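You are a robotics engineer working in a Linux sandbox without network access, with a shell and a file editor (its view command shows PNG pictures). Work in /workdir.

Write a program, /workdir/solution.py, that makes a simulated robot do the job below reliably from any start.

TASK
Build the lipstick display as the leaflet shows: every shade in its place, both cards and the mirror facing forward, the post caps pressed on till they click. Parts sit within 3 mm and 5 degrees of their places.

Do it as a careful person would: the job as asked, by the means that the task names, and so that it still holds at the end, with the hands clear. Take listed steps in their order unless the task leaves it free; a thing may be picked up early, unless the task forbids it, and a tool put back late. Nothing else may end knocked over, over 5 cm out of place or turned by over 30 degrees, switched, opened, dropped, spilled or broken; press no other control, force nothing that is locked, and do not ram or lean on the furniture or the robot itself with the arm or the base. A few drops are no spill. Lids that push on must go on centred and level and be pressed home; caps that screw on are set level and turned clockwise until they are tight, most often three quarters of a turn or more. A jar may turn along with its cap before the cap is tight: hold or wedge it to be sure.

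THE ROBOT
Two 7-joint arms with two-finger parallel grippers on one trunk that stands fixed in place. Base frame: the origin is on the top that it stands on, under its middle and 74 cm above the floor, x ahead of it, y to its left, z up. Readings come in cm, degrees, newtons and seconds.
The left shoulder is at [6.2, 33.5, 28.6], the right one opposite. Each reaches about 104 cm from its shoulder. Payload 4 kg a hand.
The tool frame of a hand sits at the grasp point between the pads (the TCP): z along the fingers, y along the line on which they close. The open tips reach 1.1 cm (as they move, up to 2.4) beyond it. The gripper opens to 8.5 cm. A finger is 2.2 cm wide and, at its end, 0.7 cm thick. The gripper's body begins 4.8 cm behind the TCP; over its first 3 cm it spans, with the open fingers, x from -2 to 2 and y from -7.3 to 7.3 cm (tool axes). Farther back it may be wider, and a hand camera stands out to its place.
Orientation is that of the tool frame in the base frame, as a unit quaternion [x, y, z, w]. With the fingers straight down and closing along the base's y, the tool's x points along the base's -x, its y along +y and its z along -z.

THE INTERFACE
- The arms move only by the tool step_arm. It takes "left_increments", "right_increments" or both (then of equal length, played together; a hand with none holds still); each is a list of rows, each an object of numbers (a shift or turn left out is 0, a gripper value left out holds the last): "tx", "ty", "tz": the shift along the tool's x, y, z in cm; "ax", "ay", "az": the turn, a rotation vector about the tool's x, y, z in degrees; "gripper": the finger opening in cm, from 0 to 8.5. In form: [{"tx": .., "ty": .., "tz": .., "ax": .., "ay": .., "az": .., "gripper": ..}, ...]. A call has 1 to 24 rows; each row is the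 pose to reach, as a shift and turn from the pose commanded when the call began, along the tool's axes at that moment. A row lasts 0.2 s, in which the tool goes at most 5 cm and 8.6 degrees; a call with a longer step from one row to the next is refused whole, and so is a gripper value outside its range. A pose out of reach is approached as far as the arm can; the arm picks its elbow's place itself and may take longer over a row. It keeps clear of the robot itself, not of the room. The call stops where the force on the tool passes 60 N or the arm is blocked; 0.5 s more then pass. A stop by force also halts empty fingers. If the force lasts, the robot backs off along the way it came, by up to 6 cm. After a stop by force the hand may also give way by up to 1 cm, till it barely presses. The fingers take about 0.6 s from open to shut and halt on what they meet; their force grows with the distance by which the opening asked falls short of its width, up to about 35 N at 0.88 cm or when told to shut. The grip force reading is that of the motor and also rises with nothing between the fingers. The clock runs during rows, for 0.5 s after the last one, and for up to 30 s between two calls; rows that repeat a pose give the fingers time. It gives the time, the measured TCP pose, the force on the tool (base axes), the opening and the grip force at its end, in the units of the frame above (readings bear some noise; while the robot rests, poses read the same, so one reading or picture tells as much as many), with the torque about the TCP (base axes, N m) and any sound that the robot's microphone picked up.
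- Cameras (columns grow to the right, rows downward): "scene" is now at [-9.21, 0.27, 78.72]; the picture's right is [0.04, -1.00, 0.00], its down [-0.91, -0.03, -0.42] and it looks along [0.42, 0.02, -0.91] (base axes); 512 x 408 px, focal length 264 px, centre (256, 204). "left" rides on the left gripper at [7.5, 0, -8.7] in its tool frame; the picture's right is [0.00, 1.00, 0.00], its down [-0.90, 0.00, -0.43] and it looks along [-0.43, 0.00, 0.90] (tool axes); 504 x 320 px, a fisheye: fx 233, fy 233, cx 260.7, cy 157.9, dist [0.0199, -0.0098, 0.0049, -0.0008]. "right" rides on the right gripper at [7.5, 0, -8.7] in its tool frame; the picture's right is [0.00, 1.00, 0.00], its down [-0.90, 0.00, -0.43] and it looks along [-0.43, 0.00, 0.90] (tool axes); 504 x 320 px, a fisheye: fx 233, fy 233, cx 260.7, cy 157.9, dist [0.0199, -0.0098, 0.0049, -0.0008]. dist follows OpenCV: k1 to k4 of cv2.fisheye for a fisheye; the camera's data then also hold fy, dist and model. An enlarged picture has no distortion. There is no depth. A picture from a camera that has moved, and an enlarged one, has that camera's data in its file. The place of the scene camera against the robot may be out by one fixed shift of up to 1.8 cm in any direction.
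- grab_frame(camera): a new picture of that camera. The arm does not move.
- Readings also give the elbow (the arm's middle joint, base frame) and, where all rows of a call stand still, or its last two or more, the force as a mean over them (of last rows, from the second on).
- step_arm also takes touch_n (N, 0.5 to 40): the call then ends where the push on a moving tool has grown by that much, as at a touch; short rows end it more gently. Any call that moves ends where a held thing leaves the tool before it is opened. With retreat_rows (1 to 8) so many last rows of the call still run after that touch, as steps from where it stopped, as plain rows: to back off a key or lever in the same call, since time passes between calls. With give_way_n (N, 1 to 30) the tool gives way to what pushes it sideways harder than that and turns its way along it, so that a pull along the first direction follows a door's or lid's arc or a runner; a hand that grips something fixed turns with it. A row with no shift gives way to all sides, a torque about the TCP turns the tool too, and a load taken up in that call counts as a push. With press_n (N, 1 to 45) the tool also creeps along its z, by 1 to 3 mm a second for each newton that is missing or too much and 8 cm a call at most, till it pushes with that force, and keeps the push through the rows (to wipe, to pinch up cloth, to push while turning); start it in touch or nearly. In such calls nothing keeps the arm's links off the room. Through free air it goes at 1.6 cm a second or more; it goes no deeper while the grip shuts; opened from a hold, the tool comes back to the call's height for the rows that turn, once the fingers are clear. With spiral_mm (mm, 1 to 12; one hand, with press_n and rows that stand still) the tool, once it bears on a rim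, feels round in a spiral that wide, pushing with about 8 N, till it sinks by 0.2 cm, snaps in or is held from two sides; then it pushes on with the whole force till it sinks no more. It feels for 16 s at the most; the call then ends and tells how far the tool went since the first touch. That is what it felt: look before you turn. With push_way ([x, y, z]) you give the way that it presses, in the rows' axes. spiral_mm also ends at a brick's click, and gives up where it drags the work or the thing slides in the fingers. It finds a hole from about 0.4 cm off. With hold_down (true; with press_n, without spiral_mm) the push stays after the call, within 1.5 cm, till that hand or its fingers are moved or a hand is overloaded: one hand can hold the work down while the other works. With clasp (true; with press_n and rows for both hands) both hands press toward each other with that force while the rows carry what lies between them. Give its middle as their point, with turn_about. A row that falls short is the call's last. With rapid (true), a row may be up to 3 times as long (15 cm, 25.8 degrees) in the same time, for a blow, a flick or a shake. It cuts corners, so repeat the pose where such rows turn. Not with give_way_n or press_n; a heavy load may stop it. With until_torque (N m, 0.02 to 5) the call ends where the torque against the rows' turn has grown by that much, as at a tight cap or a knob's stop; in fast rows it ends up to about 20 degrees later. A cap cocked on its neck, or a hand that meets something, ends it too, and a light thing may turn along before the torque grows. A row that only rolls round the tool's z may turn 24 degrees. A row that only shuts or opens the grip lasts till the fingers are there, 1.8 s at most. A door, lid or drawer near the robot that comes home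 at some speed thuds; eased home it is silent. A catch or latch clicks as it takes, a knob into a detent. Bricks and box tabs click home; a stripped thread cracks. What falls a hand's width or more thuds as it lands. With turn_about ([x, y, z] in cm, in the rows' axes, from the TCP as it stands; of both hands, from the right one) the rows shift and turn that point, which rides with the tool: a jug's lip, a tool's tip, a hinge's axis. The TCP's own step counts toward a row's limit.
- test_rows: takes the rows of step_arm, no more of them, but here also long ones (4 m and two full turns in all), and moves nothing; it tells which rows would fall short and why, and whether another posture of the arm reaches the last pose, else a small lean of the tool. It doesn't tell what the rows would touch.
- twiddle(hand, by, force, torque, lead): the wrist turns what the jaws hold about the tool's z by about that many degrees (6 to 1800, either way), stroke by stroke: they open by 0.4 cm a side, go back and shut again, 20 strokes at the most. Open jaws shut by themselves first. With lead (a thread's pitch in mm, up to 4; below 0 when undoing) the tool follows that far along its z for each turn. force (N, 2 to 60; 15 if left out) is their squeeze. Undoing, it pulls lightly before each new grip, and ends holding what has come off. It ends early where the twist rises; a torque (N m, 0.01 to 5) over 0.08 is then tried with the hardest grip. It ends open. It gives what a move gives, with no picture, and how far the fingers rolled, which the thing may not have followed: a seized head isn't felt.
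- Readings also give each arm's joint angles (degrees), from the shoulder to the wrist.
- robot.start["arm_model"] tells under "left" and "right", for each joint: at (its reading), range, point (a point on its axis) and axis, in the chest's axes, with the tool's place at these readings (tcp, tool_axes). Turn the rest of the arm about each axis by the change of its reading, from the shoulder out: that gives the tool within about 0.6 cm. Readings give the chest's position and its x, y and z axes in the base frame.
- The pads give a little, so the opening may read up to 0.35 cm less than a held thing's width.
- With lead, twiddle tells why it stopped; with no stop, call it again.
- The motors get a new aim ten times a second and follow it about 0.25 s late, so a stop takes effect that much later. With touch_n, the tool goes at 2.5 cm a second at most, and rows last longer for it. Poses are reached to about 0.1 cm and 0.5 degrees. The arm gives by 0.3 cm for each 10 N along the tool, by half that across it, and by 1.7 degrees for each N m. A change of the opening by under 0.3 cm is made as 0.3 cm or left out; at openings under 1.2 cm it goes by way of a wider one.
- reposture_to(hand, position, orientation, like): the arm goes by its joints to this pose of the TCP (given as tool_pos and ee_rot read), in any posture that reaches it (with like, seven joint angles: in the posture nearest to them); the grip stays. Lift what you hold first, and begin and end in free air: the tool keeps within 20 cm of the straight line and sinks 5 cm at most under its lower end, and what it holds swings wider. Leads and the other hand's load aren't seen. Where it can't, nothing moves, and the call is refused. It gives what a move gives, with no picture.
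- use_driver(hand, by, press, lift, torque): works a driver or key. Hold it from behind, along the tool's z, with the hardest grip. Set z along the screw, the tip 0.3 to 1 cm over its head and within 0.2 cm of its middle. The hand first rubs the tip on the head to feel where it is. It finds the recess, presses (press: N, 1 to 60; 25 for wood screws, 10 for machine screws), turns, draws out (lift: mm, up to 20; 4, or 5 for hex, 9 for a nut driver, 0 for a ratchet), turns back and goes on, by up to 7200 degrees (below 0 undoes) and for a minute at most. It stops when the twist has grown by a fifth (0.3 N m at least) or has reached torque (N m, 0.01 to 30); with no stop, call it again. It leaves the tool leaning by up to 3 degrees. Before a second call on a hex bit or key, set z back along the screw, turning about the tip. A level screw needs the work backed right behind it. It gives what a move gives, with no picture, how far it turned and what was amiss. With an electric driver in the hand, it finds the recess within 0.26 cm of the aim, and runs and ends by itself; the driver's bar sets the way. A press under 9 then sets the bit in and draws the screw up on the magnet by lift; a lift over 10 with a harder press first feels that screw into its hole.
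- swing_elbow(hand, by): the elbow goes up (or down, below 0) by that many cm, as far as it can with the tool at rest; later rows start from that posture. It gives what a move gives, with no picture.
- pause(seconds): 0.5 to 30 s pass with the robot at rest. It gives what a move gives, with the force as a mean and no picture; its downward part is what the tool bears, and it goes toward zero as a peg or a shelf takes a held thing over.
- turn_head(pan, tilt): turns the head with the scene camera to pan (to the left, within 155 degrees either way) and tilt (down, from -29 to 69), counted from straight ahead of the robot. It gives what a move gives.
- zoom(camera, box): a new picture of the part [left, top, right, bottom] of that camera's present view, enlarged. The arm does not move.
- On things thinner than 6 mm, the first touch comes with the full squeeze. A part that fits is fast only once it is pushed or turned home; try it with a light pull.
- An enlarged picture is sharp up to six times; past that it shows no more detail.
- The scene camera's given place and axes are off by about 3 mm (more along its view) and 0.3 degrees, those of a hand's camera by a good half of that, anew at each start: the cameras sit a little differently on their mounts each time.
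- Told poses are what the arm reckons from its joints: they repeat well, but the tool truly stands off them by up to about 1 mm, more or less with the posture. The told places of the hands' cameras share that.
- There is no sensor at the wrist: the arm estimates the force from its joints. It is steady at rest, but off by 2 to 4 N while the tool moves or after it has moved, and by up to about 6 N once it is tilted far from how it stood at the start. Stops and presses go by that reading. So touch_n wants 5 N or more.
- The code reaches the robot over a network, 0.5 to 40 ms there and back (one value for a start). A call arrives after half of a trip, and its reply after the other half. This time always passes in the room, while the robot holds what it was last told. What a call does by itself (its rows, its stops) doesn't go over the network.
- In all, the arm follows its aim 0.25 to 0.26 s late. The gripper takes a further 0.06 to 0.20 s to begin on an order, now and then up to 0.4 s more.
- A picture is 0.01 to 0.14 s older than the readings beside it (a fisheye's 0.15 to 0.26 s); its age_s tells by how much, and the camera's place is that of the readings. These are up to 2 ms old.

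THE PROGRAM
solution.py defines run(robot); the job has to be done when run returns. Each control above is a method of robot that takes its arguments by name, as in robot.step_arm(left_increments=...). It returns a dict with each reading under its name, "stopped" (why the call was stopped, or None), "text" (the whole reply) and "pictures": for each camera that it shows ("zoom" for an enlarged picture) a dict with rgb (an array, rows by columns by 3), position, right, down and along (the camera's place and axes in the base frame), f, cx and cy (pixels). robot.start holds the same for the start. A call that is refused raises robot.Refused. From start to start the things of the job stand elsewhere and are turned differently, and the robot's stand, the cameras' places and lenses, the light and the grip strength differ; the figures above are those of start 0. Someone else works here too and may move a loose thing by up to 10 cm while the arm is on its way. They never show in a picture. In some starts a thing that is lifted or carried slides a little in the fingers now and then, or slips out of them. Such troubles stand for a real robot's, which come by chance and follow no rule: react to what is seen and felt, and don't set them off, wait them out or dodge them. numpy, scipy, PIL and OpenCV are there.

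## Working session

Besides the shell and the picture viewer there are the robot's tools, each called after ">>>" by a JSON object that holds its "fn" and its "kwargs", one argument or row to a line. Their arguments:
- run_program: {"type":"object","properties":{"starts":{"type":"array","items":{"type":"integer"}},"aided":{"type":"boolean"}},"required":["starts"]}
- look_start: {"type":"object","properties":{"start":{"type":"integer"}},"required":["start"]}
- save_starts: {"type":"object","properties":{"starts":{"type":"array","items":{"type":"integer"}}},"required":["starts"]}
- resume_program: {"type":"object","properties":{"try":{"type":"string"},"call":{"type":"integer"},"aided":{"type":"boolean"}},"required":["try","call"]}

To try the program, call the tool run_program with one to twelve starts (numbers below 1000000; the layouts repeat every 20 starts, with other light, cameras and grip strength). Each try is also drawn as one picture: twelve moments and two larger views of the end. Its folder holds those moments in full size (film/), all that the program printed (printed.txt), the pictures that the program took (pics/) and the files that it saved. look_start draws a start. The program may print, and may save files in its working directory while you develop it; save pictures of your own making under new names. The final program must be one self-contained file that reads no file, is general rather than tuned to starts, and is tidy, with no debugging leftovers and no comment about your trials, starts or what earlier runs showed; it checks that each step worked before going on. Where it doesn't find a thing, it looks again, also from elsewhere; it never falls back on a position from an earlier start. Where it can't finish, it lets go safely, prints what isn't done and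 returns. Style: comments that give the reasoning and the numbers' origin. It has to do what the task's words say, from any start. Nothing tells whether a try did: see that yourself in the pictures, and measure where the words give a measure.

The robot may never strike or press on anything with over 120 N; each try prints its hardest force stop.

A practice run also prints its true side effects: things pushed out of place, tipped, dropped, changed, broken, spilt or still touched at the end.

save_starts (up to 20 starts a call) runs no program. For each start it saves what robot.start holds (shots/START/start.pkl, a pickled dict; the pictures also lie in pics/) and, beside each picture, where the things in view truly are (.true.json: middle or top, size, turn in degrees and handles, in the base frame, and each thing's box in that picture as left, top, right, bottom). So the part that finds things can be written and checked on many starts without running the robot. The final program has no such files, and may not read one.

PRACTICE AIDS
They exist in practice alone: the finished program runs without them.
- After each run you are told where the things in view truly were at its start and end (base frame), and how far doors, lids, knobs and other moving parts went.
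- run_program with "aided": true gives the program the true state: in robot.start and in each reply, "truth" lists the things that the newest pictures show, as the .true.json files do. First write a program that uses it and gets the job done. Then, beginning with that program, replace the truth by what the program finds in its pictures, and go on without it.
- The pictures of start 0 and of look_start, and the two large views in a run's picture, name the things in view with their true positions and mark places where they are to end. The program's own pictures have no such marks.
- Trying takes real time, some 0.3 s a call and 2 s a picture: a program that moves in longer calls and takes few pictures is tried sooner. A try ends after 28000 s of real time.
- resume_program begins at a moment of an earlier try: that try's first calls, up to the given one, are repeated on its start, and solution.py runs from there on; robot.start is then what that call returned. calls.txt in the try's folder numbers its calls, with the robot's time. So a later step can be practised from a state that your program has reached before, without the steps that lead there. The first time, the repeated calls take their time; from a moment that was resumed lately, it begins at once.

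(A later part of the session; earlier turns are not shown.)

```bash
cd /workdir && cat src/f_fit.py src/g_search.py src/h_plan.py
```

```text
# ---------------------------------------------------------------------------------------------------------------------
# Fitting a shape to the edges in pictures
# ---------------------------------------------------------------------------------------------------------------------

def moved(frame, change):
    """The frame after a small change: a shift (first three numbers) and a turn along its own axes."""
    return frame @ shift(*change[:3]) @ turn(*change[3:])


class Edges:
    """The edges of a shape that one view should show, and how sharply the picture changes to either side of them."""
    STEP = 0.5      # pixels between two samples across an edge

    def __init__(self, view, solids, frame, reach, screens=()):
        eye = carry(inverse(frame), view.eye)
        points, ways = map(np.vstack, zip(*(solid.edges(eye) for solid in solids if solid.sharp)))
        world = carry(frame, points)
        pixels = view.pixels(world)
        along = view.pixels(carry(frame, points + 0.01 * ways)) - pixels
        scale = view.focal / norm(world - view.eye)     # pixels in a cm
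        keep = view.holds(pixels, 6) & (norm(along) > 0.002 * scale)        # an edge seen end-on tells nothing
        for solid in placed(solids, frame) + view.fingers + list(screens):
            keep[keep] = ~solid.hides(world[keep], view.eye)
        self.view, self.points, self.pixels, self.scale = view, points[keep], pixels[keep], scale[keep]
        along = unit(along[keep])
        self.across = along[:, ::-1] * (1, -1)
        half = int(reach * scale.mean() / self.STEP) + 6
        self.steps = np.arange(-half, half + 1) * self.STEP
        self.slope = np.zeros((len(self.points), len(self.steps)))
        if len(self.points):
            spots = self.pixels[:, None] + self.steps[:, None] * self.across[:, None]
            profile = np.mean([sample(view.smooth, spots + tap * along[:, None]) for tap in (-3, -1.5, 0, 1.5, 3)], 0)
            self.slope[:, 1:-1] = norm(profile[:, 2:] - profile[:, :-2])
        # Weak and strong edges count nearly alike: gloss makes some very strong, and shade hides others.
        crest = cv2.dilate(self.slope, np.ones((1, 3))) == self.slope if len(self.points) else False
        self.crests = np.where(crest, self.slope ** 2 / (self.slope ** 2 + view.grain ** 2), 0)

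    def offsets(self, frame, camera=None):
        """How far across themselves the edges move in the picture when the shape takes this pose."""
        return ((self.view.pixels(carry(frame, self.points), camera) - self.pixels) * self.across).sum(-1)

    def match(self, frame, window):
        """Takes for each point the best edge within about window cm of where this pose puts it."""
        spread = np.maximum(window * self.scale, 1.2)[:, None]
        worth = self.crests * np.exp(-0.5 * ((self.steps - self.offsets(frame)[:, None]) / spread) ** 2)
        rows, best = np.arange(len(worth)), np.clip(worth.argmax(1), 1, len(self.steps) - 2)
        before, at, after = (self.slope[rows, best + i] for i in (-1, 0, 1))
        vertex = np.clip((after - before) / (2 * np.maximum(2 * at - before - after, 1e-9)), -1, 1)
        self.found, self.worth = self.steps[best] + self.STEP * vertex, worth[rows, best]

    def misses(self, frame, camera=None):
        """The matched edges' distances from the shape at this pose, in cm."""
        return (self.offsets(frame, camera) - self.found) / self.scale * np.sqrt(self.worth)


def fit(solids, frame, views, reach, screens=()):
    """The pose near frame at which the solids' edges lie best on those of the views, and the share of edges found.

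    reach tells for each shift and turn along the frame's axes how far off the pose may be; 0 holds it fixed."""
    reach, first = np.array(reach, float), frame
    free = np.flatnonzero(reach)

    def changed(numbers):
        change = np.zeros(6)
        change[free] = numbers
        return moved(first, change)

    size = max(norm(solid.frame[:3, 3]) + norm(solid.half) for solid in solids)
    span = min(norm(reach[:3]) + np.radians(norm(reach[3:])) * size, 1.5)
    seen = [edges for edges in (Edges(view, solids, frame, span, screens) for view in views) if len(edges.points)]
    if not seen:
        return frame, 0.0
    # First a search over the whole reach, with the edges' motion taken as linear, in rounds that narrow it down.
    rates = [np.array([edges.offsets(changed(step * 0.1)) * 10 for step in np.diag(reach[free])]) for edges in seen]
    count = max(int(6000 ** (1 / len(free))) // 2, 2)
    grid = np.array(list(itertools.product(np.linspace(-1, 1, 2 * min(count, 15) + 1), repeat=len(free))))
    numbers = np.zeros(len(free))
    for share in (1, 0.3):
        trials, score = numbers + share * grid, 0
        for edges, rate in zip(seen, rates):
            blur = max(share * np.abs(rate).max(0).mean() / count / edges.STEP / 2, 2)
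            worth = cv2.GaussianBlur(edges.crests, (0, 1), blur) * blur
            spots = np.clip((trials @ rate - edges.steps[0]) / edges.STEP + 0.5, 0, len(edges.steps) - 1).astype(int)
            score = score + worth[np.arange(len(worth)), spots].sum(1)
        numbers = trials[np.argmax(score * (1 - 0.03 * (trials ** 2).sum(1)))]
    numbers = numbers * reach[free]
    for window in (0.06, 0.04, 0.03):
        frame = changed(numbers)
        seen = [edges for edges in (Edges(view, solids, frame, 0.2, screens) for view in views) if len(edges.points)]
        if not seen:
            return first, 0.0
        for edges in seen:
            edges.match(frame, window)
        numbers = least_squares(
            lambda x: np.concatenate([edges.misses(changed(x)) for edges in seen] + [0.02 * x / reach[free]]),
            numbers, loss="soft_l1", f_scale=0.015, x_scale=reach[free]).x
    return changed(numbers), float(np.concatenate([edges.worth for edges in seen]).mean())


# ---------------------------------------------------------------------------------------------------------------------
# Searching the table by colour
# ---------------------------------------------------------------------------------------------------------------------

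def table_colour(view):
    """The bare table's colour in a view: that of the lighter ones among its nearly grey pixels."""
    rgb = view.rgb[::6, ::6].reshape(-1, 3) + 4.0
    red, blue = np.log(rgb[:, 0] / rgb[:, 1]), np.log(rgb[:, 2] / rgb[:, 1])
    grey = rgb[(np.abs(red) < 0.25) & (np.abs(blue + 0.08) < 0.28)]
    grey = grey if len(grey) > 50 else rgb
    low, high = np.percentile(grey[:, 1], (50, 90))
    return np.median(grey[(grey[:, 1] >= low) & (grey[:, 1] <= high)], axis=0) - 4


def likeness(view, colour):
    """How well each pixel fits a colour, from 0 to 1. Light and gloss change a colour's hue least."""
    if colour not in view.likenesses:
        rgb = cv2.GaussianBlur((view.rgb / table_colour(view)).astype(np.float32), (0, 0), 0.7)
        light = rgb.max(-1) + 0.02
        tint = (rgb[..., ::2] - rgb[..., 1:2]) / light[..., None]
        if colour == "dark":
            misfit = (light / 0.25) ** 2 + (norm(tint) * light / 0.05) ** 2
        elif colour == "bare":
            misfit = (np.log(light / 0.95) / 0.2) ** 2 + (norm(tint) / 0.04) ** 2
        elif colour == "tinted":
            misfit = (0.3 / (norm(tint) + 1e-3)) ** 2
        elif colour == "speckled":
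            blur = 0.3 * view.focal / view.eye[2]       # the wands' tips are 0.3 cm thick
            spread = cv2.GaussianBlur(np.abs(light - cv2.GaussianBlur(light, (0, 0), blur)), (0, 0), blur)
            misfit = (0.16 / (spread + 1e-3)) ** 2 + (norm(cv2.GaussianBlur(tint, (0, 0), blur)) / 0.1) ** 2
        else:
            model = np.array(COLOURS[colour])
            aim = (model[::2] - model[1]) / model.max()
            strength, hue = norm(aim), unit(aim)
            misfit = ((tint @ hue - strength) / (0.02 + 0.15 * strength)) ** 2 + (np.log(light / model.max()) / 0.2) ** 2 \
                + (tint @ (hue[1], -hue[0]) / (0.07 if colour in ("gold", "wood") else 0.03)) ** 2
        view.likenesses[colour] = (255 / (1 + (misfit / 4) ** 2)).astype(np.uint8)       # bytes, to save memory
    return view.likenesses[colour] / np.float32(255)


class Chart:
    """What several views show at a given height over a part of the table, laid over one another."""
    CELL = 0.2

    def __init__(self, views, low, high):
        self.views, self.low, self.layers = views, np.array(low[:2], float), {}
        self.shape = tuple(np.ceil((np.array(high[:2]) - self.low) / self.CELL).astype(int))
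        self.places = self.low + self.CELL * np.stack(np.indices(self.shape), -1)

    def layer(self, colour, height):
        if (colour, height) not in self.layers:
            total = np.zeros(self.shape + (2,), np.float32)
            for view in self.views:
                lens = np.array([[view.focal, 0, view.middle[0]], [0, view.focal, view.middle[1]], [0, 0, 1]])
                cells = np.array([[0, self.CELL, self.low[0]], [self.CELL, 0, self.low[1]], [0, 0, height], [0, 0, 1]])
                image = np.dstack([likeness(view, colour), np.ones_like(view.weight)]) * view.weight[..., None]
                total += cv2.warpPerspective(image, lens @ inverse(view.camera)[:3] @ cells, self.shape[::-1],
                                             flags=cv2.INTER_LINEAR | cv2.WARP_INVERSE_MAP)
            self.layers[colour, height] = total[..., 0] / (total[..., 1] + 0.05)
        return self.layers[colour, height]

    def score(self, patches, stance):
        """For each cell, how well a thing that stood there, turned like stance, would explain the colours."""
        result = np.ones(self.shape, np.float32)
        for patch in patches:
            mean = np.zeros(self.shape, np.float32)
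            for x, y, z in carry(stance, patch.points):
                step = np.array([[1, 0, y / self.CELL], [0, 1, x / self.CELL]])
                mean += cv2.warpAffine(self.layer(patch.colour, round(z * 5) / 5), step, self.shape[::-1],
                                       flags=cv2.INTER_NEAREST | cv2.WARP_INVERSE_MAP) / len(patch.points)
            result *= mean if patch.wanted else 1 - mean
        return np.maximum(result, 0) ** (1 / sum(patch.wanted for patch in patches))

    def search(self, thing, stances, taken=(), count=1):
        """The likeliest poses of a thing, each with its score, outside the solids that are taken."""
        scores = np.array([self.score(thing.patches, stance) for stance in stances])
        best, found = scores.max(0), []
        while len(found) < count and best.max() > 0:
            cell = np.unravel_index(best.argmax(), self.shape)
            guess = shift(*self.places[cell]) @ stances[scores[(slice(None), *cell)].argmax()]
            if all(solid.gaps(carry(guess, thing.solids[0].frame[:3, 3])) > 0.5 for solid in taken):
                found.append((float(best[cell]), guess))
            best[norm(self.places - self.places[cell]) < 2] = 0
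        return found


# ---------------------------------------------------------------------------------------------------------------------
# Choosing arm, grasp and way
# ---------------------------------------------------------------------------------------------------------------------

LET_GO = 0.6        # the fingers open by this much more than a thing's width to let go of it
OVER_PARTS = 9.5    # whatever travels stays above this height: the tallest loose part is 7.8 cm


def cloud_of(things):
    return np.vstack([carry(thing.pose, thing.skin) for thing in things if thing.pose is not None])


def lowest(solids, hand):
    return min(frame[2, 3] - np.abs(frame[2, :3]) @ solid.half for solid in solids for frame in [hand @ solid.frame])


def clearance(solids, hand, cloud, enough=1.0):
    """The gap between solids that ride on the hand and the cloud's points, or enough if it is wider."""
    if lowest(solids, hand) < 0.1:
        return -1.0
    frames = np.array([hand @ solid.frame for solid in solids])
    extents = np.einsum("nij,nj->ni", np.abs(frames[:, :3, :3]), [solid.half for solid in solids]) + enough
    lows, highs = frames[:, :3, 3] - extents, frames[:, :3, 3] + extents

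    def within(points, low, high):
        for axis in (2, 1, 0):
            points = points[(points[:, axis] > low[axis]) & (points[:, axis] < high[axis])]
        return points

    cloud = within(cloud, lows.min(0), highs.max(0))
    for solid, low, high in zip(solids, lows, highs):
        near = within(cloud, low, high)
        if len(near) and enough > 0:
            enough = min(enough, solid.gaps(carry(inverse(hand), near)).min())
    return enough


def strain(arm, hand, opening, cloud, limit=np.inf):
    """How awkward a pose is for an arm, by its posture and the room around the hand; infinite if over the limit."""
    cost = norm(hand[:2, 3] - arm.shoulder[:2]) / 50
    for rise in (0, 4, 8):
        wrist_turn = arm.wrist_turn(shift(z=rise) @ hand) if cost < limit else None
        if wrist_turn is None or abs(wrist_turn) > 165:
            return np.inf
        cost += (wrist_turn / 350) ** 2
    gap = clearance(hand_solids(opening), hand, cloud)
    return cost + 6 * (1 - gap) ** 2 if gap > 0.12 else np.inf


@dataclass
class Plan:
    arm: Arm
    grasp: Grasp
    spin: np.ndarray        # the thing's turn about its own axis that the grasp counts from
    opening: float
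    place: np.ndarray       # where the thing, so turned, is to be let go
    cost: float


def plan_move(arms, thing, place, cloud, barred=()):
    """The least awkward way to take a thing and bring it to a place, or None. barred lists arms with poses that they
    have turned out not to reach."""
    def rate(hand, opening, limit):
        if any(other is arm and norm(wrist_of(hand) - wrist_of(bad)) < 3 for other, bad in barred):
            return np.inf
        return strain(arm, hand, opening, cloud, limit)

    best = Plan(None, None, None, 0, None, np.inf)
    for grasp, arm in itertools.product(thing.grasps, arms):
        put, goal = best.cost - grasp.cost - 0.4, None      # no way of taking it costs less than 0.4
        for spin in thing.spins() if put > 0 else ():
            cost = rate(place @ spin @ grasp.hand, grasp.width + LET_GO, put)
            put, goal = (cost, place @ spin) if cost < put else (put, goal)
        for (extra, toll), spin in itertools.product(((2.0, 0), (1.1, 1.0)), thing.spins() if goal is not None else ()):
            cost = grasp.cost + put + toll
            cost += rate(thing.pose @ spin @ grasp.hand, grasp.width + extra, best.cost - cost)
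            if cost < best.cost:
                best = Plan(arm, grasp, spin, grasp.width + extra, goal, cost)
    return best if best.arm else None


def plan_way(arm, start, goal, solids, cloud):
    """Straight up, round the shoulder and straight down, as low as leaves 2 cm all round; None if there is no way."""
    for height in np.arange(min(start[2, 3], goal[2, 3]), 48, 1.5):
        first, last = (shift(z=max(height - hand[2, 3], 0)) @ hand for hand in (start, goal))
        way = [first] + arm.swing(first, last)
        if all(arm.wrist_turn(hand) is not None and lowest(solids, hand) > OVER_PARTS for hand in way[1:]) and \
                all(clearance(solids, hand, cloud, 2.1) > 2 for hand in way):
            return way
    return None
```

```bash
cd /workdir && cat src/i_job.py
```

```text
# ---------------------------------------------------------------------------------------------------------------------
# The robot in its scene: travelling and looking
# ---------------------------------------------------------------------------------------------------------------------

SURVEY_HEIGHT = 36.0
TABLE_LOW, TABLE_HIGH = (-14, -72), (74, 76)
SEEN = 0.4          # a thing that is in view shows 0.6 to 0.9 of its edges


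def thinned(way, count=10):
    return [way[i] for i in sorted(set(np.linspace(0, len(way) - 1, count).round().astype(int)))]


def level(frame):
    """The upright frame at the same place."""
    return shift(*frame[:3, 3])


@dataclass
class Hold:
    arm: Arm
    thing: Thing
    grip: np.ndarray        # the thing's pose in the tool frame
    width: float
    source: np.ndarray      # where it was taken from

    @property
    def pose(self):
        return self.arm.pose @ self.grip

    def hand_at(self, frame):
        return frame @ inverse(self.grip)


class Scene:
    def __init__(self, robot):
        self.arms = [Arm(robot, side) for side in ("left", "right")]
        self.base, self.rack, self.leaflet = base(), rack(), leaflet()
        self.posts, self.mirror = [post(), post()], mirror()
        self.header, self.strip = card("header card", 21.7, HEADER_HEIGHT, 2.6), card("shade strip", 21.6, 3.8, 1.3)
        self.riser, self.pot, self.caps = riser(), pot(), [cap(), cap()]
        self.glosses = [gloss(shade) for shade in GLOSS_SHADES]
        self.lipsticks = [lipstick(shade) for shade in LIPSTICK_SHADES]
        self.racked = [*self.posts, self.mirror, self.header, self.strip]
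        self.loose = [self.riser, *self.glosses, *self.lipsticks, self.pot, *self.caps]
        self.body = robot_body(self.arms)
        self.things = [self.body, self.base, self.rack, self.leaflet, *self.racked, *self.loose]
        self.working = None     # the arm that is not parked
        self.hold = None

    def cloud(self, *without):
        return cloud_of(thing for thing in self.things if thing not in without)

    def screens(self, *without):
        return [solid for thing in self.things if thing.pose is not None and thing not in without
                for solid in placed(thing.solids, thing.pose)]

    def engage(self, arm):
        """Only one arm is over the table at a time."""
        if self.working not in (None, arm):
            self.park(self.working)
        self.working = arm

    def way_to(self, arm, goal, opening=0):
        solids = hand_solids(round(max(opening, arm.width), 1))
        if self.hold:
            solids = solids + placed(self.hold.thing.solids, self.hold.grip)
        return plan_way(arm, arm.pose, goal, solids, self.cloud())

    def move(self, arm, way, **options):
        """A move through free air: nothing may stop it."""
        stopped = arm.follow(way, **options)["stopped"]
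        self.check_hold()
        if stopped:
            raise Trouble(f"the {arm.side} arm was stopped: {stopped}")

    def check_hold(self):
        if self.hold and self.hold.arm.width < self.hold.width - 0.2:
            thing, self.hold = self.hold.thing, None
            raise Lost(f"the {thing.name} has slipped out of the fingers")

    def travel(self, arm, goal, opening=None):
        self.engage(arm)
        way = self.way_to(arm, goal, opening or 0)
        if way is None:
            raise Trouble(f"the {arm.side} arm finds no free way")
        self.move(arm, way[:1])
        self.move(arm, way[1:], grip=opening)
        arm.note(arm.call("swing_elbow", hand=arm.side, by=10))
        if norm(arm.pose[:3, 3] - way[-1][:3, 3]) > 1.5 or not arm.reaches([goal]):
            raise Trouble(f"the {arm.side} arm falls short")
        self.move(arm, [way[-1], goal], step=2.5)
        arm.rest()

    def park(self, arm):
        self.travel(arm, shift(2, 57 * arm.sign, SURVEY_HEIGHT) @ fingers_down(-90 * arm.sign), WIDE)
        self.working = None

    def sweep(self, arm):
        """Views of this arm's half of the table."""
        self.park(arm)
        views = arm.look_round()
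        for x, y in ((28, 60), (28, 44), (28, 28), (28, 12), (28, -4), (10, 12)):
            self.travel(arm, shift(x, y * arm.sign, SURVEY_HEIGHT) @ fingers_down(90 * arm.sign), WIDE)
            views += arm.look_round()
        return views

    def survey(self):
        for arm in self.arms:
            self.move(arm, [shift(z=SURVEY_HEIGHT - arm.pose[2, 3]) @ arm.pose])
        self.park(self.arms[1])
        views = {arm: self.sweep(arm) for arm in self.arms}
        chart = Chart(sum(views.values(), []), TABLE_LOW, TABLE_HIGH)
        for thing, reach in ((self.base, 6), (self.rack, 6), (self.leaflet, 30)):
            score, thing.pose = chart.search(thing, [turn(z=yaw) for yaw in range(-reach, reach + 1, 2)])[0]
            if score < 0.4:
                raise Trouble(f"the {thing.name} is not to be seen")
        self.fill_rack()
        for arm in self.arms[::-1]:
            self.calibrate(arm, views[arm], arm is self.arms[-1])
        views = sum(views.values(), [])
        self.rack.pose, _ = fit(self.rack.solids, self.rack.pose, views, (0.8, 0.8, 0, 0, 0, 3))
        self.fill_rack()
        self.chart = Chart(views, TABLE_LOW, TABLE_HIGH)
        for thing in self.loose:
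            self.spot(thing, self.chart)

    def fill_rack(self):
        for thing, place in zip(self.racked, RACK_PLACES):
            thing.pose = self.rack.pose @ shift(*place, RACK_FLOOR)

    def calibrate(self, arm, survey, first):
        """Finds how the camera sits on the hand, from views of the base with the hand turned all ways."""
        views, solids = [], self.base.solids
        self.engage(arm)
        for yaw, height in itertools.product((0, 90, 180, 270), (20, 32)):
            hand = self.base.pose @ shift(z=height) @ fingers_down(yaw) @ shift(x=height / 5 - 6)
            if strain(arm, hand, WIDE, self.cloud()) < 4 and clearance(hand_solids(WIDE), hand, self.cloud(), 2.5) > 2.2 \
                    and self.way_to(arm, hand, WIDE):
                self.travel(arm, hand, WIDE)
                views.append(arm.look(carry(self.base.pose, lattice((-8.5, 8.5), (-14, 14), [BASE_TOP]))))
        views += [view for view in survey if view.holds(view.pixels(self.base.pose[:3, 3]), -100)]
        seen = []
        for view in views:
            own, _ = fit(solids, self.base.pose, [view], (0.9, 0.9, 0, 0, 0, 1.5))
            own, quality = fit(solids, own, [view], (0.2, 0.2, 0.5, 0.3, 0.3, 0.3))
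            if quality > 0.45:
                seen.append(Edges(view, solids, own, 0.2))
                seen[-1].match(own, 0.03)
        if len(seen) < 4:
            raise Trouble("the base is not seen well enough to check the cameras")
        start = self.base.pose

        def misses(x):
            frame = moved(start, (*x[:2], 0, 0, 0, x[2]))
            return np.concatenate([edges.misses(frame, moved(edges.view.camera, x[3:])) for edges in seen])

        x = least_squares(misses, np.zeros(9), loss="soft_l1", f_scale=0.015).x
        found = moved(start, (*x[:2], 0, 0, 0, x[2]))
        if first:
            self.base.pose = found
        arm.offset = self.base.pose[:3, 3] - found[:3, 3]
        arm.mount = moved(arm.mount, x[3:])
        for view in survey:
            view.camera = shift(*arm.offset) @ moved(view.camera, x[3:])

    def taken(self, thing):
        """Where this thing cannot stand, as something else does."""
        others = [other for other in self.loose if other is not thing and other.pose is not None]
        return [solid for other in others for solid in placed(other.solids[:1], other.pose)] + \
            placed([box(18, 33, -1, 30)], self.base.pose) + placed([box(11, 25, -1, 30)], self.rack.pose) + \
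            placed([box(16, 42, -1, 30, x=8)], self.leaflet.pose) + \
            [drum(9, -1, 30, *arm.shoulder[:2]) for arm in self.arms] + [drum(9, -1, 30), box(18, 5, -1, 30, x=-2)]

    def spot(self, thing, chart):
        """Looks for a thing by its colours and keeps the guess that its edges bear out best."""
        step = 15 if thing.period == 90 else 5
        stances = [turn(z=yaw) for yaw in np.arange(-thing.period / 2, thing.period / 2, step)] or [np.eye(4)]
        best, thing.pose = 0.15, None
        for score, guess in chart.search(thing, stances, self.taken(thing), 3):
            if score > best:
                near = sorted((view for view in chart.views if view.holds(view.pixels(guess[:3, 3]))),
                              key=lambda view: norm(view.eye - guess[:3, 3]))[:3]
                found, quality = self.settle(thing, guess, near, 0.6, step)
                if quality > SEEN and score * quality > best:
                    best, thing.pose = score * quality, found
        return thing.pose is not None

    def settle(self, thing, guess, views, reach, twist):
        """The pose of a resting thing, which can only be off by a level shift and a turn about the vertical."""
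        frame = level(guess)
        twist = 0 if thing.period == 0 and tilt_of(guess) < 5 else twist
        found, quality = fit(placed(thing.solids, inverse(frame) @ guess), frame, views, (reach, reach, 0, 0, 0, twist),
                             self.screens(thing))
        return found @ inverse(frame) @ guess, quality

    def look_at(self, arm, thing, frame, margin=0.6):
        return arm.look(carry(frame, thing.corners + margin * np.sign(thing.corners - thing.corners.mean(0))))

    def find(self, thing, near):
        """Looks for a thing round the place where it was last, then over the whole table."""
        thing.pose = None
        if near is not None:
            views, arm = [], self.working
            for yaw in (0, 120, 240):
                hand = shift(*near[:2], 26) @ fingers_down(yaw_of(arm.pose) + yaw) @ shift(x=-3)
                if strain(arm, hand, WIDE, self.cloud()) < 4 and self.way_to(arm, hand, WIDE):
                    self.travel(arm, hand, WIDE)
                    views += arm.look_round()
            if views and self.spot(thing, Chart(views, near - 16, near + 16)):
                return
        self.chart = Chart([view for arm in self.arms for view in self.sweep(arm)], TABLE_LOW, TABLE_HIGH)
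        if not self.spot(thing, self.chart):
            raise Trouble(f"the {thing.name} is nowhere to be seen")


# ---------------------------------------------------------------------------------------------------------------------
# Taking and placing
# ---------------------------------------------------------------------------------------------------------------------

TOUCH = 6           # the force reading wanders by up to 4 N


class Handler(Scene):
    def choose(self, thing, place):
        """A plan that the robot itself finds within reach, or None."""
        barred, cloud = [], self.cloud(thing)
        for _ in range(12):
            plan = plan_move(self.arms, thing, place, cloud, barred)
            if plan is None:
                break
            arm, solids = plan.arm, hand_solids(plan.opening)
            pick, put = thing.pose @ plan.spin @ plan.grasp.hand, plan.place @ plan.grasp.hand
            there = plan_way(arm, arm.pose, shift(z=7) @ pick, solids, cloud)
            back = plan_way(arm, pick, put, solids + placed(thing.solids, inverse(plan.grasp.hand)), cloud)
            if there and back:
                self.engage(arm)
                if arm.reaches(thinned(there) + [pick] + thinned(back) + [put]):
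                    return plan
            farther = max(pick, put, key=lambda hand: norm(wrist_of(hand) - arm.shoulder))
            barred.append((arm, pick if there is None or back and not arm.reaches(thinned(there) + [pick]) else
                           put if back else farther))
        return None

    def take(self, thing, plan):
        arm, grasp = plan.arm, plan.spin @ plan.grasp.hand
        tips = lowest(finger_solids(plan.opening), thing.pose @ grasp)
        over = carry(thing.pose, thing.corners)[:, 2].max() + 1.5 - tips
        rises = [OVER_PARTS + 0.5 - tips, over, 0] if OVER_PARTS - tips > over + 2 else [max(over, OVER_PARTS + 0.5 - tips), 0]
        self.travel(arm, shift(z=rises[0]) @ thing.pose @ grasp, plan.opening)
        for rise in rises:
            if rise != rises[0]:
                self.move(arm, [shift(z=arm.pose[2, 3] - (thing.pose @ grasp)[2, 3]) @ thing.pose @ grasp])
                self.move(arm, [shift(z=rise) @ thing.pose @ grasp], step=0.5, touch_n=8)
                arm.rest()
            reach = 0.7 if rise == rises[0] and thing in self.loose else 0.3
            twist = 1 if thing not in self.loose else 10 if thing.period == 90 and rise == rises[0] else 3
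            found, quality = self.settle(thing, thing.pose, [self.look_at(arm, thing, thing.pose, 1.0)], reach, twist)
            if quality < SEEN:
                raise Lost(f"the {thing.name} is no longer where it was")
            thing.pose = found
        self.move(arm, [thing.pose @ grasp])
        arm.squeeze(0)
        arm.rest()
        if abs(arm.width - plan.grasp.width) > 0.2:
            width = arm.width
            arm.squeeze(plan.opening)
            raise Lost(f"the fingers closed to {width:.1f} cm, not on the {thing.name}")
        self.hold = Hold(arm, thing, inverse(arm.pose) @ thing.pose @ plan.spin, arm.width, thing.pose @ plan.spin)
        thing.pose = None
        self.regard()
        self.move(arm, [shift(z=3) @ arm.pose], step=0.6)

    def regard(self):
        """Looks how the held thing sits in the fingers."""
        hold = self.hold
        self.check_hold()
        view = self.look_at(hold.arm, hold.thing, hold.pose)
        solids = placed(hold.thing.solids, hold.grip)
        fit(solids, view.hand, [view], (0.5, 0.2, 0.8, 0, 4, 0))
        frame = level(hold.pose) @ turn(z=yaw_of(view.hand))
        found, quality = fit(placed(hold.thing.solids, inverse(frame) @ hold.pose), frame, [view], (0.25, 0.15, 0, 0, 0, 0))
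        if quality > SEEN:
            hold.grip = inverse(view.hand) @ found @ inverse(frame) @ hold.pose

    def sight(self, place, holders):
        """The place as this hand's camera sees it from here; each posture has its own error of up to 1 mm."""
        hold, frame = self.hold, level(place)
        view = hold.arm.look(carry(frame, lattice((-6, 6), (-6, 6), [2])))
        solids = [solid for holder in holders for solid in placed(holder.solids, inverse(frame) @ holder.pose)]
        found, quality = fit(solids, frame, [view], (0.2, 0.2, 0, 0, 0, 0),
                             self.screens(*holders) + placed(hold.thing.solids, hold.pose))
        return found @ inverse(frame) @ place if quality > 0.55 else place

    def lower(self, place, depth, holders=()):
        """Lowers the held thing into a hole of this depth till it rests on the floor."""
        hold, arm = self.hold, self.hold.arm
        for _ in range(3):
            self.travel(arm, hold.hand_at(shift(z=depth + 1.5) @ place)) if _ == 0 else None
            self.regard()
            aim = self.sight(place, holders) if holders else place
            self.move(arm, [hold.hand_at(shift(z=depth + 0.8) @ aim)])
            self.move(arm, [hold.hand_at(shift(z=depth + 0.4) @ aim)])
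            for height, step in ((depth - 0.4, 0.1), (-0.6, 0.2)):
                if arm.follow([hold.hand_at(shift(z=height) @ aim)], step=step, touch_n=TOUCH)["stopped"]:
                    break
            self.check_hold()
            if hold.pose[2, 3] > place[2, 3] + 0.4:
                arm.press(8, 4, spiral_mm=4)
                self.check_hold()
            print(hold.thing.name, "foot at", (inverse(level(aim)) @ hold.pose)[:3, 3].round(2))
            if hold.pose[2, 3] < place[2, 3] + 0.4:
                return aim
            self.move(arm, [shift(z=place[2, 3] + depth + 1.5 - hold.pose[2, 3]) @ arm.pose], step=0.6)
            arm.rest()
        raise Trouble(f"the {hold.thing.name} does not go in")

    def let_go(self, place, away=(0, 0, 1)):
        """Opens the fingers, draws back and checks that the thing stands at its place."""
        (arm, thing, width), self.hold = (self.hold.arm, self.hold.thing, self.hold.width), None
        thing.pose = place
        arm.squeeze(max(width + LET_GO, 1.3))       # under 1.2 cm the fingers go by way of a wider opening
        self.move(arm, [shift(*np.multiply(away, 7)) @ arm.pose], step=1.0)
        arm.rest()
        found, quality = self.settle(thing, place, [self.look_at(arm, thing, place)], 0.25, 1)
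        if quality < SEEN:
            raise Lost(f"the {thing.name} does not stand where it was let go")
        thing.pose = found

    def free_spots(self, thing):
        """Places on the bare table where the thing could be set down, those midway between the arms first."""
        cloud, bare = self.cloud(thing), self.chart.layer("bare", 0)
        for x, y in sorted(itertools.product(range(12, 60, 4), range(-56, 60, 4)), key=lambda at: norm(np.subtract(at, (24, 0)))):
            place = shift(x, y) @ turn(z=180 * round(yaw_of(thing.pose) / 180) * (thing.period == 180))
            cells = ((carry(place, thing.skin)[:, :2] - self.chart.low) / Chart.CELL).astype(int)
            if bare[tuple(cells.T)].mean() > 0.6 and clearance(thing.solids, shift(z=0.2) @ place, cloud, 3.1) > 3:
                yield place

    def fetch(self, thing, place):
        """Takes a thing so that it can be brought to the place, if need be by way of a free spot on the table.
        Returns the place, turned as the grasp needs it."""
        plan = self.choose(thing, place)
        if plan is None and thing in self.loose:
            here, cloud = thing.pose, self.cloud(thing)
            for spot in itertools.islice(self.free_spots(thing), 40):
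                onward = plan_move(self.arms, replace(thing, pose=spot), place, cloud)
                first = onward and self.choose(thing, spot)
                if first:
                    self.take(thing, first)
                    self.let_go(self.lower(first.place, 0))
                    plan = self.choose(thing, place)
                    break
        if plan is None:
            raise Trouble(f"no arm can bring the {thing.name} to its place")
        self.take(thing, plan)
        return plan.place


# ---------------------------------------------------------------------------------------------------------------------
# The job
# ---------------------------------------------------------------------------------------------------------------------

class Builder(Handler):
    def insert(self, thing, place, depth, holders):
        self.let_go(self.lower(self.fetch(thing, place), depth, holders))

    def into_base(self, thing, spot, yaw=0, rim=BASE_TOP):
        self.insert(thing, self.base.pose @ shift(*spot, FLOOR) @ turn(z=yaw), rim - FLOOR, [self.base])

    def slide_header(self, thing):
        left, right = (post.pose[:3, 3] for post in self.posts)
        middle = shift(*(left + right) / 2) @ turn(z=np.degrees(np.arctan2(*(right - left)[:2] * (1, -1))))
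        self.insert(thing, middle @ shift(z=POST_TOP - GROOVE), GROOVE, self.posts)

    def cap_post(self, thing, holder):
        clicks = sum(arm.clicks for arm in self.arms)
        self.insert(thing, holder.pose @ shift(z=POST_TOP), PEG, [holder])
        arm = self.working
        top = level(thing.pose) @ shift(z=CAP_TOP + finger_reach(0)) @ fingers_down(yaw_of(arm.pose))
        self.move(arm, [shift(z=3) @ top], grip=0.0)
        self.move(arm, [shift(z=0.6) @ top])
        arm.follow([shift(z=-0.5) @ top], step=0.1, touch_n=TOUCH)
        for force in (15, 25, 35, 45):
            if sum(arm.clicks for arm in self.arms) == clicks:
                arm.press(force)
        self.move(arm, [shift(z=5) @ top], step=1.0)
        if sum(arm.clicks for arm in self.arms) == clicks:
            raise Trouble("the post cap did not click")

    def set_riser(self, thing):
        home = self.base.pose @ shift(*RISER_PLACE, FLOOR)
        entry = self.base.pose @ shift(*RISER_PLACE, BASE_TOP) @ shift(x=-2.05) @ turn(y=-8.6) @ shift(2, 0, -0.85)
        place = self.fetch(thing, entry)
        hold, arm = self.hold, self.hold.arm
        self.travel(arm, hold.hand_at(shift(-0.5, 0, 2) @ place))
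        self.regard()
        place = self.sight(place, [self.base])
        self.move(arm, [hold.hand_at(shift(z=1.2) @ place)])
        arm.follow([hold.hand_at(place)], step=0.1, touch_n=TOUCH)
        self.let_go(home, (-0.2, 0, 1.2))

    def steps(self):
        """The leaflet's steps, in its order."""
        yield self.posts[0], lambda thing: self.into_base(thing, SOCKETS[0], 0, SOCKET_TOP)
        yield self.posts[1], lambda thing: self.into_base(thing, SOCKETS[1], 180, SOCKET_TOP)
        yield self.header, self.slide_header
        for thing, holder in zip(self.caps, self.posts):
            yield thing, lambda thing: self.cap_post(thing, holder)
        yield self.riser, self.set_riser
        for thing, hole in zip(self.glosses, RISER_HOLES):
            yield thing, lambda thing: self.insert(thing, self.riser.pose @ shift(*hole, RISER_TOP - 1.8), 1.8, [self.riser])
        for thing, spot in ((self.strip, STRIP_PLACE), (self.mirror, MIRROR_PLACE), (self.pot, POT_PLACE), *zip(self.lipsticks, RINGS)):
            yield thing, lambda thing: self.into_base(thing, spot)

    def build(self):
        self.survey()
        for thing, step in self.steps():
            near = None
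            for attempt in range(4):
                try:
                    if thing.pose is None:
                        self.find(thing, near)
                    step(thing)
                    break
                except Lost as trouble:
                    print(trouble)
                    if thing not in self.loose or attempt == 3:
                        raise
                    near = self.working.pose[:3, 3]
                    self.move(self.working, [shift(z=6) @ self.working.pose], step=1.5)
                    thing.pose = None
        self.park(self.working)
        print("The display is built.")


def run(robot):
    try:
        Builder(robot).build()
    except Trouble as trouble:
        print("Not done:", trouble)
```

```bash
cd /workdir && cat dev/spy.py dev/mk.sh dev/sum.py dev/gaps.py dev/vf.py dev/meas2.py; ls runs; ls runs/015_start5; du -sh runs; df -h /workdir | tail -1
```

```text
# ---- development logging (not part of the final program)
import sys, pickle, traceback, builtins, re, time
np.set_printoptions(precision=2, suppress=True, linewidth=200)
LOG = open('log.txt', 'w'); STATE = dict(n=0, t=0, k=0); FITS = []
def log(*a):
    builtins.print(f"[{STATE['n']} {STATE['t']:.0f}s]", *a, file=LOG, flush=True)
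def print(*a):
    log('PRINT', *a)
    if any(w in str(a[0]) for w in ('Not done', 'CRASH', 'display')): builtins.print(*a)
def ps(F): return f"{F[:3,3]} yaw {yaw_of(F):.1f} tilt {tilt_of(F):.1f}"
class Spy:
    def __init__(s, r): s._r = r
    def __getattr__(s, k):
        a = getattr(s._r, k)
        if k in ('start', 'Refused'): return a
        def f(**kw):
            r = a(**kw); STATE['n'] += 1; STATE['t'] = r.get('time', STATE['t'])
            side = kw.get('hand') or ('left' if 'left_increments' in kw else 'right')
            extra = [l for l in r['text'].split('\n') if not re.match(r'(time|left_|right_|chest|head pan|left joints allow|right joints allow)', l) and l.strip()]
            if k == 'step_arm':
                rows = kw[side + '_increments']; opts = {o: v for o, v in kw.items() if 'incr' not in o and o != 'push_way'}
                if opts or r['stopped'] or len(rows) == 1 and rows[0].get('gripper') == 0 or extra:
                    log(' step', side[0], len(rows), opts, 'pos', np.array(r[side + '_tool_pos']), 'F', np.array(r[side + '_ft_force']).round(1), 'w', r[side + '_grip_width'], r[side + '_gripper_force'], '|', ' / '.join(extra).replace('the force on the tool changed by as much as was asked', 'TOUCH').split('; the commanded pose')[0][:300], 'HEARD' * ('heard' in r['text']))
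            elif k == 'test_rows':
                if 'every row' not in r['text']: log(' test', r['text'][:300])
            elif k in ('reposture_to',) or r.get('stopped') or k != 'zoom' and 'sound' in r['text'].lower(): log(' ', k, ' / '.join(extra)[:200])
            if r.get('truth'): STATE['truth'] = r['truth']
            return r
        return f
_fit = fit
def true_gap(th, F):
    if th is None or not STATE.get('truth'): return ''
    words = th.name.split(); mid = carry(F, (th.corners.min(0) + th.corners.max(0)) / 2)
    c = [o for o in STATE['truth'] if all(w in o['name'].split() for w in words)]
    if not c: return ''
    o = min(c, key=lambda o: norm(np.array(o['centre']) - mid))
    return f"TRUE gap {np.array(o['centre']) - mid} tilt {o.get('tilt')} yaw {o.get('yaw')}"
def pack(v):
    return {k: (v.rgb.astype('uint8') if k == 'rgb' else getattr(v, k)) for k in ('rgb', 'focal', 'middle', 'camera', 'hand', 'opening')}
def fit(solids, frame, views, reach, screens=(), **kw):
    F, q = _fit(solids, frame, views, reach, screens, **kw)
    f = sys._getframe(1); who = f.f_code.co_name
    th = f.f_locals.get('thing') or getattr(f.f_locals.get('hold'), 'thing', None)
    d = inverse(frame) @ F
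    if who != 'calibrate':
        log(f' fit#{len(FITS)}', sys._getframe(2).f_code.co_name if who == 'settle' else who, getattr(th, 'name', ''), 'd', d[:3, 3], turn_of(d), 'q', round(q, 2), true_gap(th, F @ inverse(frame) @ (f.f_locals['hold'].pose if who == 'regard' else f.f_locals['guess'])) if who in ('regard', 'settle') else '')
        FITS.append(dict(who=who, name=getattr(th, 'name', ''), solids=[(s.shape, s.frame, s.half, s.sharp) for s in solids], frame=frame, result=F, reach=reach, q=q, kw=kw,
                         screens=[(s.shape, s.frame, s.half, s.sharp) for s in screens], views=[pack(v) for v in views[:3]]))
    return F, q
_plan_move = plan_move
def plan_move(arms, thing, place, cloud, *a, **kw):
    p = _plan_move(arms, thing, place, cloud, *a, **kw)
    if sys._getframe(1).f_code.co_name != 'choose': return p
    if p: log('PLAN', thing.name, ps(thing.pose), '->', p.arm.side, 'pick yaw', round(yaw_of(thing.pose @ p.spin @ p.grasp.hand)), 'put yaw', round(yaw_of(p.place @ p.grasp.hand)), 'lean', round(180 - tilt_of(p.grasp.hand)), 'cost', round(p.cost, 1))
    else: log('PLAN', thing.name, ps(thing.pose), 'none')
    return p
_calibrate = Scene.calibrate
def calibrate(self, arm, *a):
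    _calibrate(self, arm, *a); d = inverse(CAMERA_MOUNT) @ arm.mount
    log('CAL', arm.side, d[:3, 3], turn_of(d), 'offset', arm.offset, 'base', ps(self.base.pose))
Scene.calibrate = calibrate
_run = run
def run(robot):
    t0 = time.process_time()
    try: _run(Spy(robot))
    except Exception: print('CRASH', traceback.format_exc()[-1500:])
    import resource; log('cpu', round(time.process_time() - t0), 'MB', resource.getrusage(resource.RUSAGE_SELF).ru_maxrss // 1000)
    pickle.dump(FITS, open('fits.pkl', 'wb'))
#!/bin/bash
cd /workdir; cat src/*.py dev/spy.py "$@" > solution.py; python3 -m py_compile solution.py && echo ok
# compact summary of logs: python sum.py 014
import sys,glob,re
for f in sorted(glob.glob(f'/workdir/runs/{sys.argv[1]}*/log.txt'),key=lambda f:int(f.split('start')[-1].split('/')[0])):
    print('==',f.split('/')[-2]); L=open(f).read().split('\n')
    for l in L:
        show=any(w in l for w in (' test ','spiral','CRASH','none','cpu','NOTE')) or ('heard' in l and 'snap' not in l) or ('stopped' in l and 'TOUCH' not in l)
        if 'PRINT' in l:
            m=re.search(r'foot at \[(.*?)\]',l)
            show=not m or max(abs(float(x)) for x in m.group(1).split())>.3
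        m=re.search(r'TRUE gap \[(.*?)\] tilt (\S+)',l)
        if m and (max(abs(float(x)) for x in m.group(1).split())>.3 or float(m.group(2))>1): show=True
        m=re.search(r' q ([\d.]+)',l)
        if m and float(m.group(1))<.45: show=True
        if show: print(l[:int(sys.argv[2]) if len(sys.argv)>2 else 190])
import sys,glob,re,numpy as np
np.set_printoptions(precision=2,suppress=True,sign=' ',floatmode='fixed')
vec=lambda s:np.array([float(x) for x in s.split()])
for f in sorted(glob.glob(f'/workdir/runs/{sys.argv[1]}*/log.txt')):
    print('==',f.split('/')[-2]); rows=[]
    for l in open(f):
        if 'PLAN' in l and 'none' not in l: rows.append([re.search(r'PLAN (.*?) \[',l).group(1),re.search(r'-> (.*) cost',l).group(1).replace(' yaw','')]); k=0
        m=re.search(r'fit#(\d+) regard.* d \[(.*?)\] \[(.*?)\] q (\S+) TRUE gap \[(.*?)\] tilt (\S+)',l)
        if m:
            k+=1
            if k%2==0 and k<5: rows[-1].append(f"#{m.group(1)} d{vec(m.group(2))[:2]} q{m.group(4)} gap{vec(m.group(5))} t{m.group(6)}")
        m=re.search(r'foot at \[(.*?)\]',l)
        if m: rows[-1].append(f"z{vec(m.group(1))[2]}")
    for r in rows:
        if len(r)>3: print(f'{r[0][:12]:12}',r[1].replace('pick ','').replace('put ','').replace('lean ',''),*r[2:])
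# view fits:  python vf.py run_dir cols scale i j k ...
from sv import *
def load(run):
    F=pickle.load(open(glob.glob(f'{ROOT}/runs/{run}*/fits.pkl')[0],'rb'))
    for f in F:
        f['solids']=[Solid(*s) for s in f['solids']]; f['screens']=[Solid(*s) for s in f['screens']]; f['views']=[unpack(v) for v in f['views']]
    return F
def show(f,i,size=420,k=0,frame=None,plain=False):
    v=f['views'][k]; s=size/max(v.rgb.shape[:2])
    im=draw(v,f['solids'],f['result'] if frame is None else frame,s,screens=f['screens']) if not plain else cv2.resize(u8(255*(v.rgb/255)**.75),None,fx=s,fy=s,interpolation=cv2.INTER_CUBIC)
    cv2.putText(im,f"{i} {f['who']} {f['name']} {f['q']:.2f}",(3,12),0,.42,(255,255,0),1,cv2.LINE_AA); return im
if __name__=='__main__':
    F=load(sys.argv[1]); ids=sys.argv[4:]
    save(tile([show(F[int(i.rstrip('p'))],i,int(sys.argv[3]),plain=i.endswith('p')) for i in ids],int(sys.argv[2])),'a.png')
from sv import *
d,B=pickle.load(open('../tmp/m2.pkl','rb')); d=[(t,unpack(v)) for t,v in d]
def free(make,x0,views,F=B,steps=(.12,.06,.03,.03),name=''):
    x=np.array(x0,float)
    for w in steps:
        obs=[]
        for v in views:
            S=make(x); e=Edges(v,S,F,.4)
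            if len(e.points)==0: continue
            e.match(F,w)
            # tie each point to its solid in normalised coordinates
            k=np.argmin([abs(s.gaps(e.points)) for s in S],0)
            loc=np.array([carry(inverse(S[j].frame),p)/np.maximum(S[j].half,1e-9) for j,p in zip(k,e.points)])
            obs.append((e,k,loc))
        def res(x):
            S=make(x); out=[]
            for e,k,loc in obs:
                H=np.array([s.half for s in S])[k]; M=np.array([s.frame for s in S])[k]
                e.points=np.einsum('nij,nj->ni',M[:,:3,:3],loc*H)+M[:,:3,3]
                out.append(e.misses(F))
            return np.concatenate(out)
        x=least_squares(res,x,loss='soft_l1',f_scale=.01).x
    print(name,x,'med',np.median(abs(res(x))).round(4),'worth',np.mean(np.concatenate([e.worth for e,_,_ in obs])).round(2),len(obs))
    return x
V=lambda *i:[d[j][1] for j in i]
if __name__=='__main__':
  RV=[v for t,v in d if t=='rings']
  free(lambda x:[drum(D,2.6,2.6,-4.2,y*x[2]) for y in np.arange(-2.5,2.6) for D in x[:2]],[2.98,2.38,3.6],RV,name='rings')
  ims=[]
  for s,vs in ((1,V(1,2,16,20,24)),(-1,V(5,12,26))):
    mk=lambda x:[box(x[0],x[1],x[4],x[4],x[2],x[3]),box(x[5],x[6],x[4],x[4],x[2],x[3])]
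    x=free(mk,[2.1,2.5,6,s*11.35,4.4,3.5,3.9],vs,steps=(.2,.12,.06,.03,.03),name='socket')
    ims+=[draw(v,mk(x),B,1) for v in vs]
  mk=lambda x:[box(x[0],x[1],x[4],x[4],x[2],x[3])]
  vs=V(6,8,13,27); x=free(mk,[.9,1.5,0,-12.8,2.6],vs,name='mirror'); ims+=[draw(v,mk(x),B,1) for v in vs]
  vs=V(0,9,10,11,15,23,28,29,17,21,13); x=free(mk,[4.15,17.15,1,0,2.6],vs,name='recess')
  mk=lambda x:[box(x[0],x[1],2.6,2.6,x[2],x[3])]
  vs=V(0,7,14,18,22,23,28,15,19); x=free(mk,[.42,21.8,-7.3,0],vs,name='slot'); ims+=[draw(v,mk(x),B,1) for v in vs[2:6]]
  vs=V(0,7,9,14,18,22,23,28,16,17,20,21,24,25,26,27,1,5,6); x=free(mk,[17,32,0,0],vs,name='outline')
  mk=lambda x:[drum(x[0],x[3],x[3],x[1],x[2])]
  vs=V(17,21,25,7,2); x=free(mk,[3.75,0,12.8,2.6],vs,name='pot')
  save(tile(ims,4,.9),'a.png')
002_start1
003_start0
004_start0
005_start0
006_start0
007_start0
007_start4
007_start5
008_start4
009_start0
009_start1
009_start2
009_start3
009_start4
009_start5
009_start6
009_start7
009_start8
009_start9
010_start10
010_start11
010_start12
010_start13
010_start14
010_start15
010_start16
010_start17
010_start18
010_start19
011_start0
012_start0
013_start0
013_start1
013_start2
013_start3
013_start5
013_start6
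014_start0
014_start1
014_start2
014_start3
014_start5
014_start6
015_start0
015_start2
015_start5
015_start6
calls.txt
film
film.png
fits.pkl
log.txt
pics
printed.txt
solution.py
2.1G	runs
/dev/vda        252G  3.6G   78G   5% /
```

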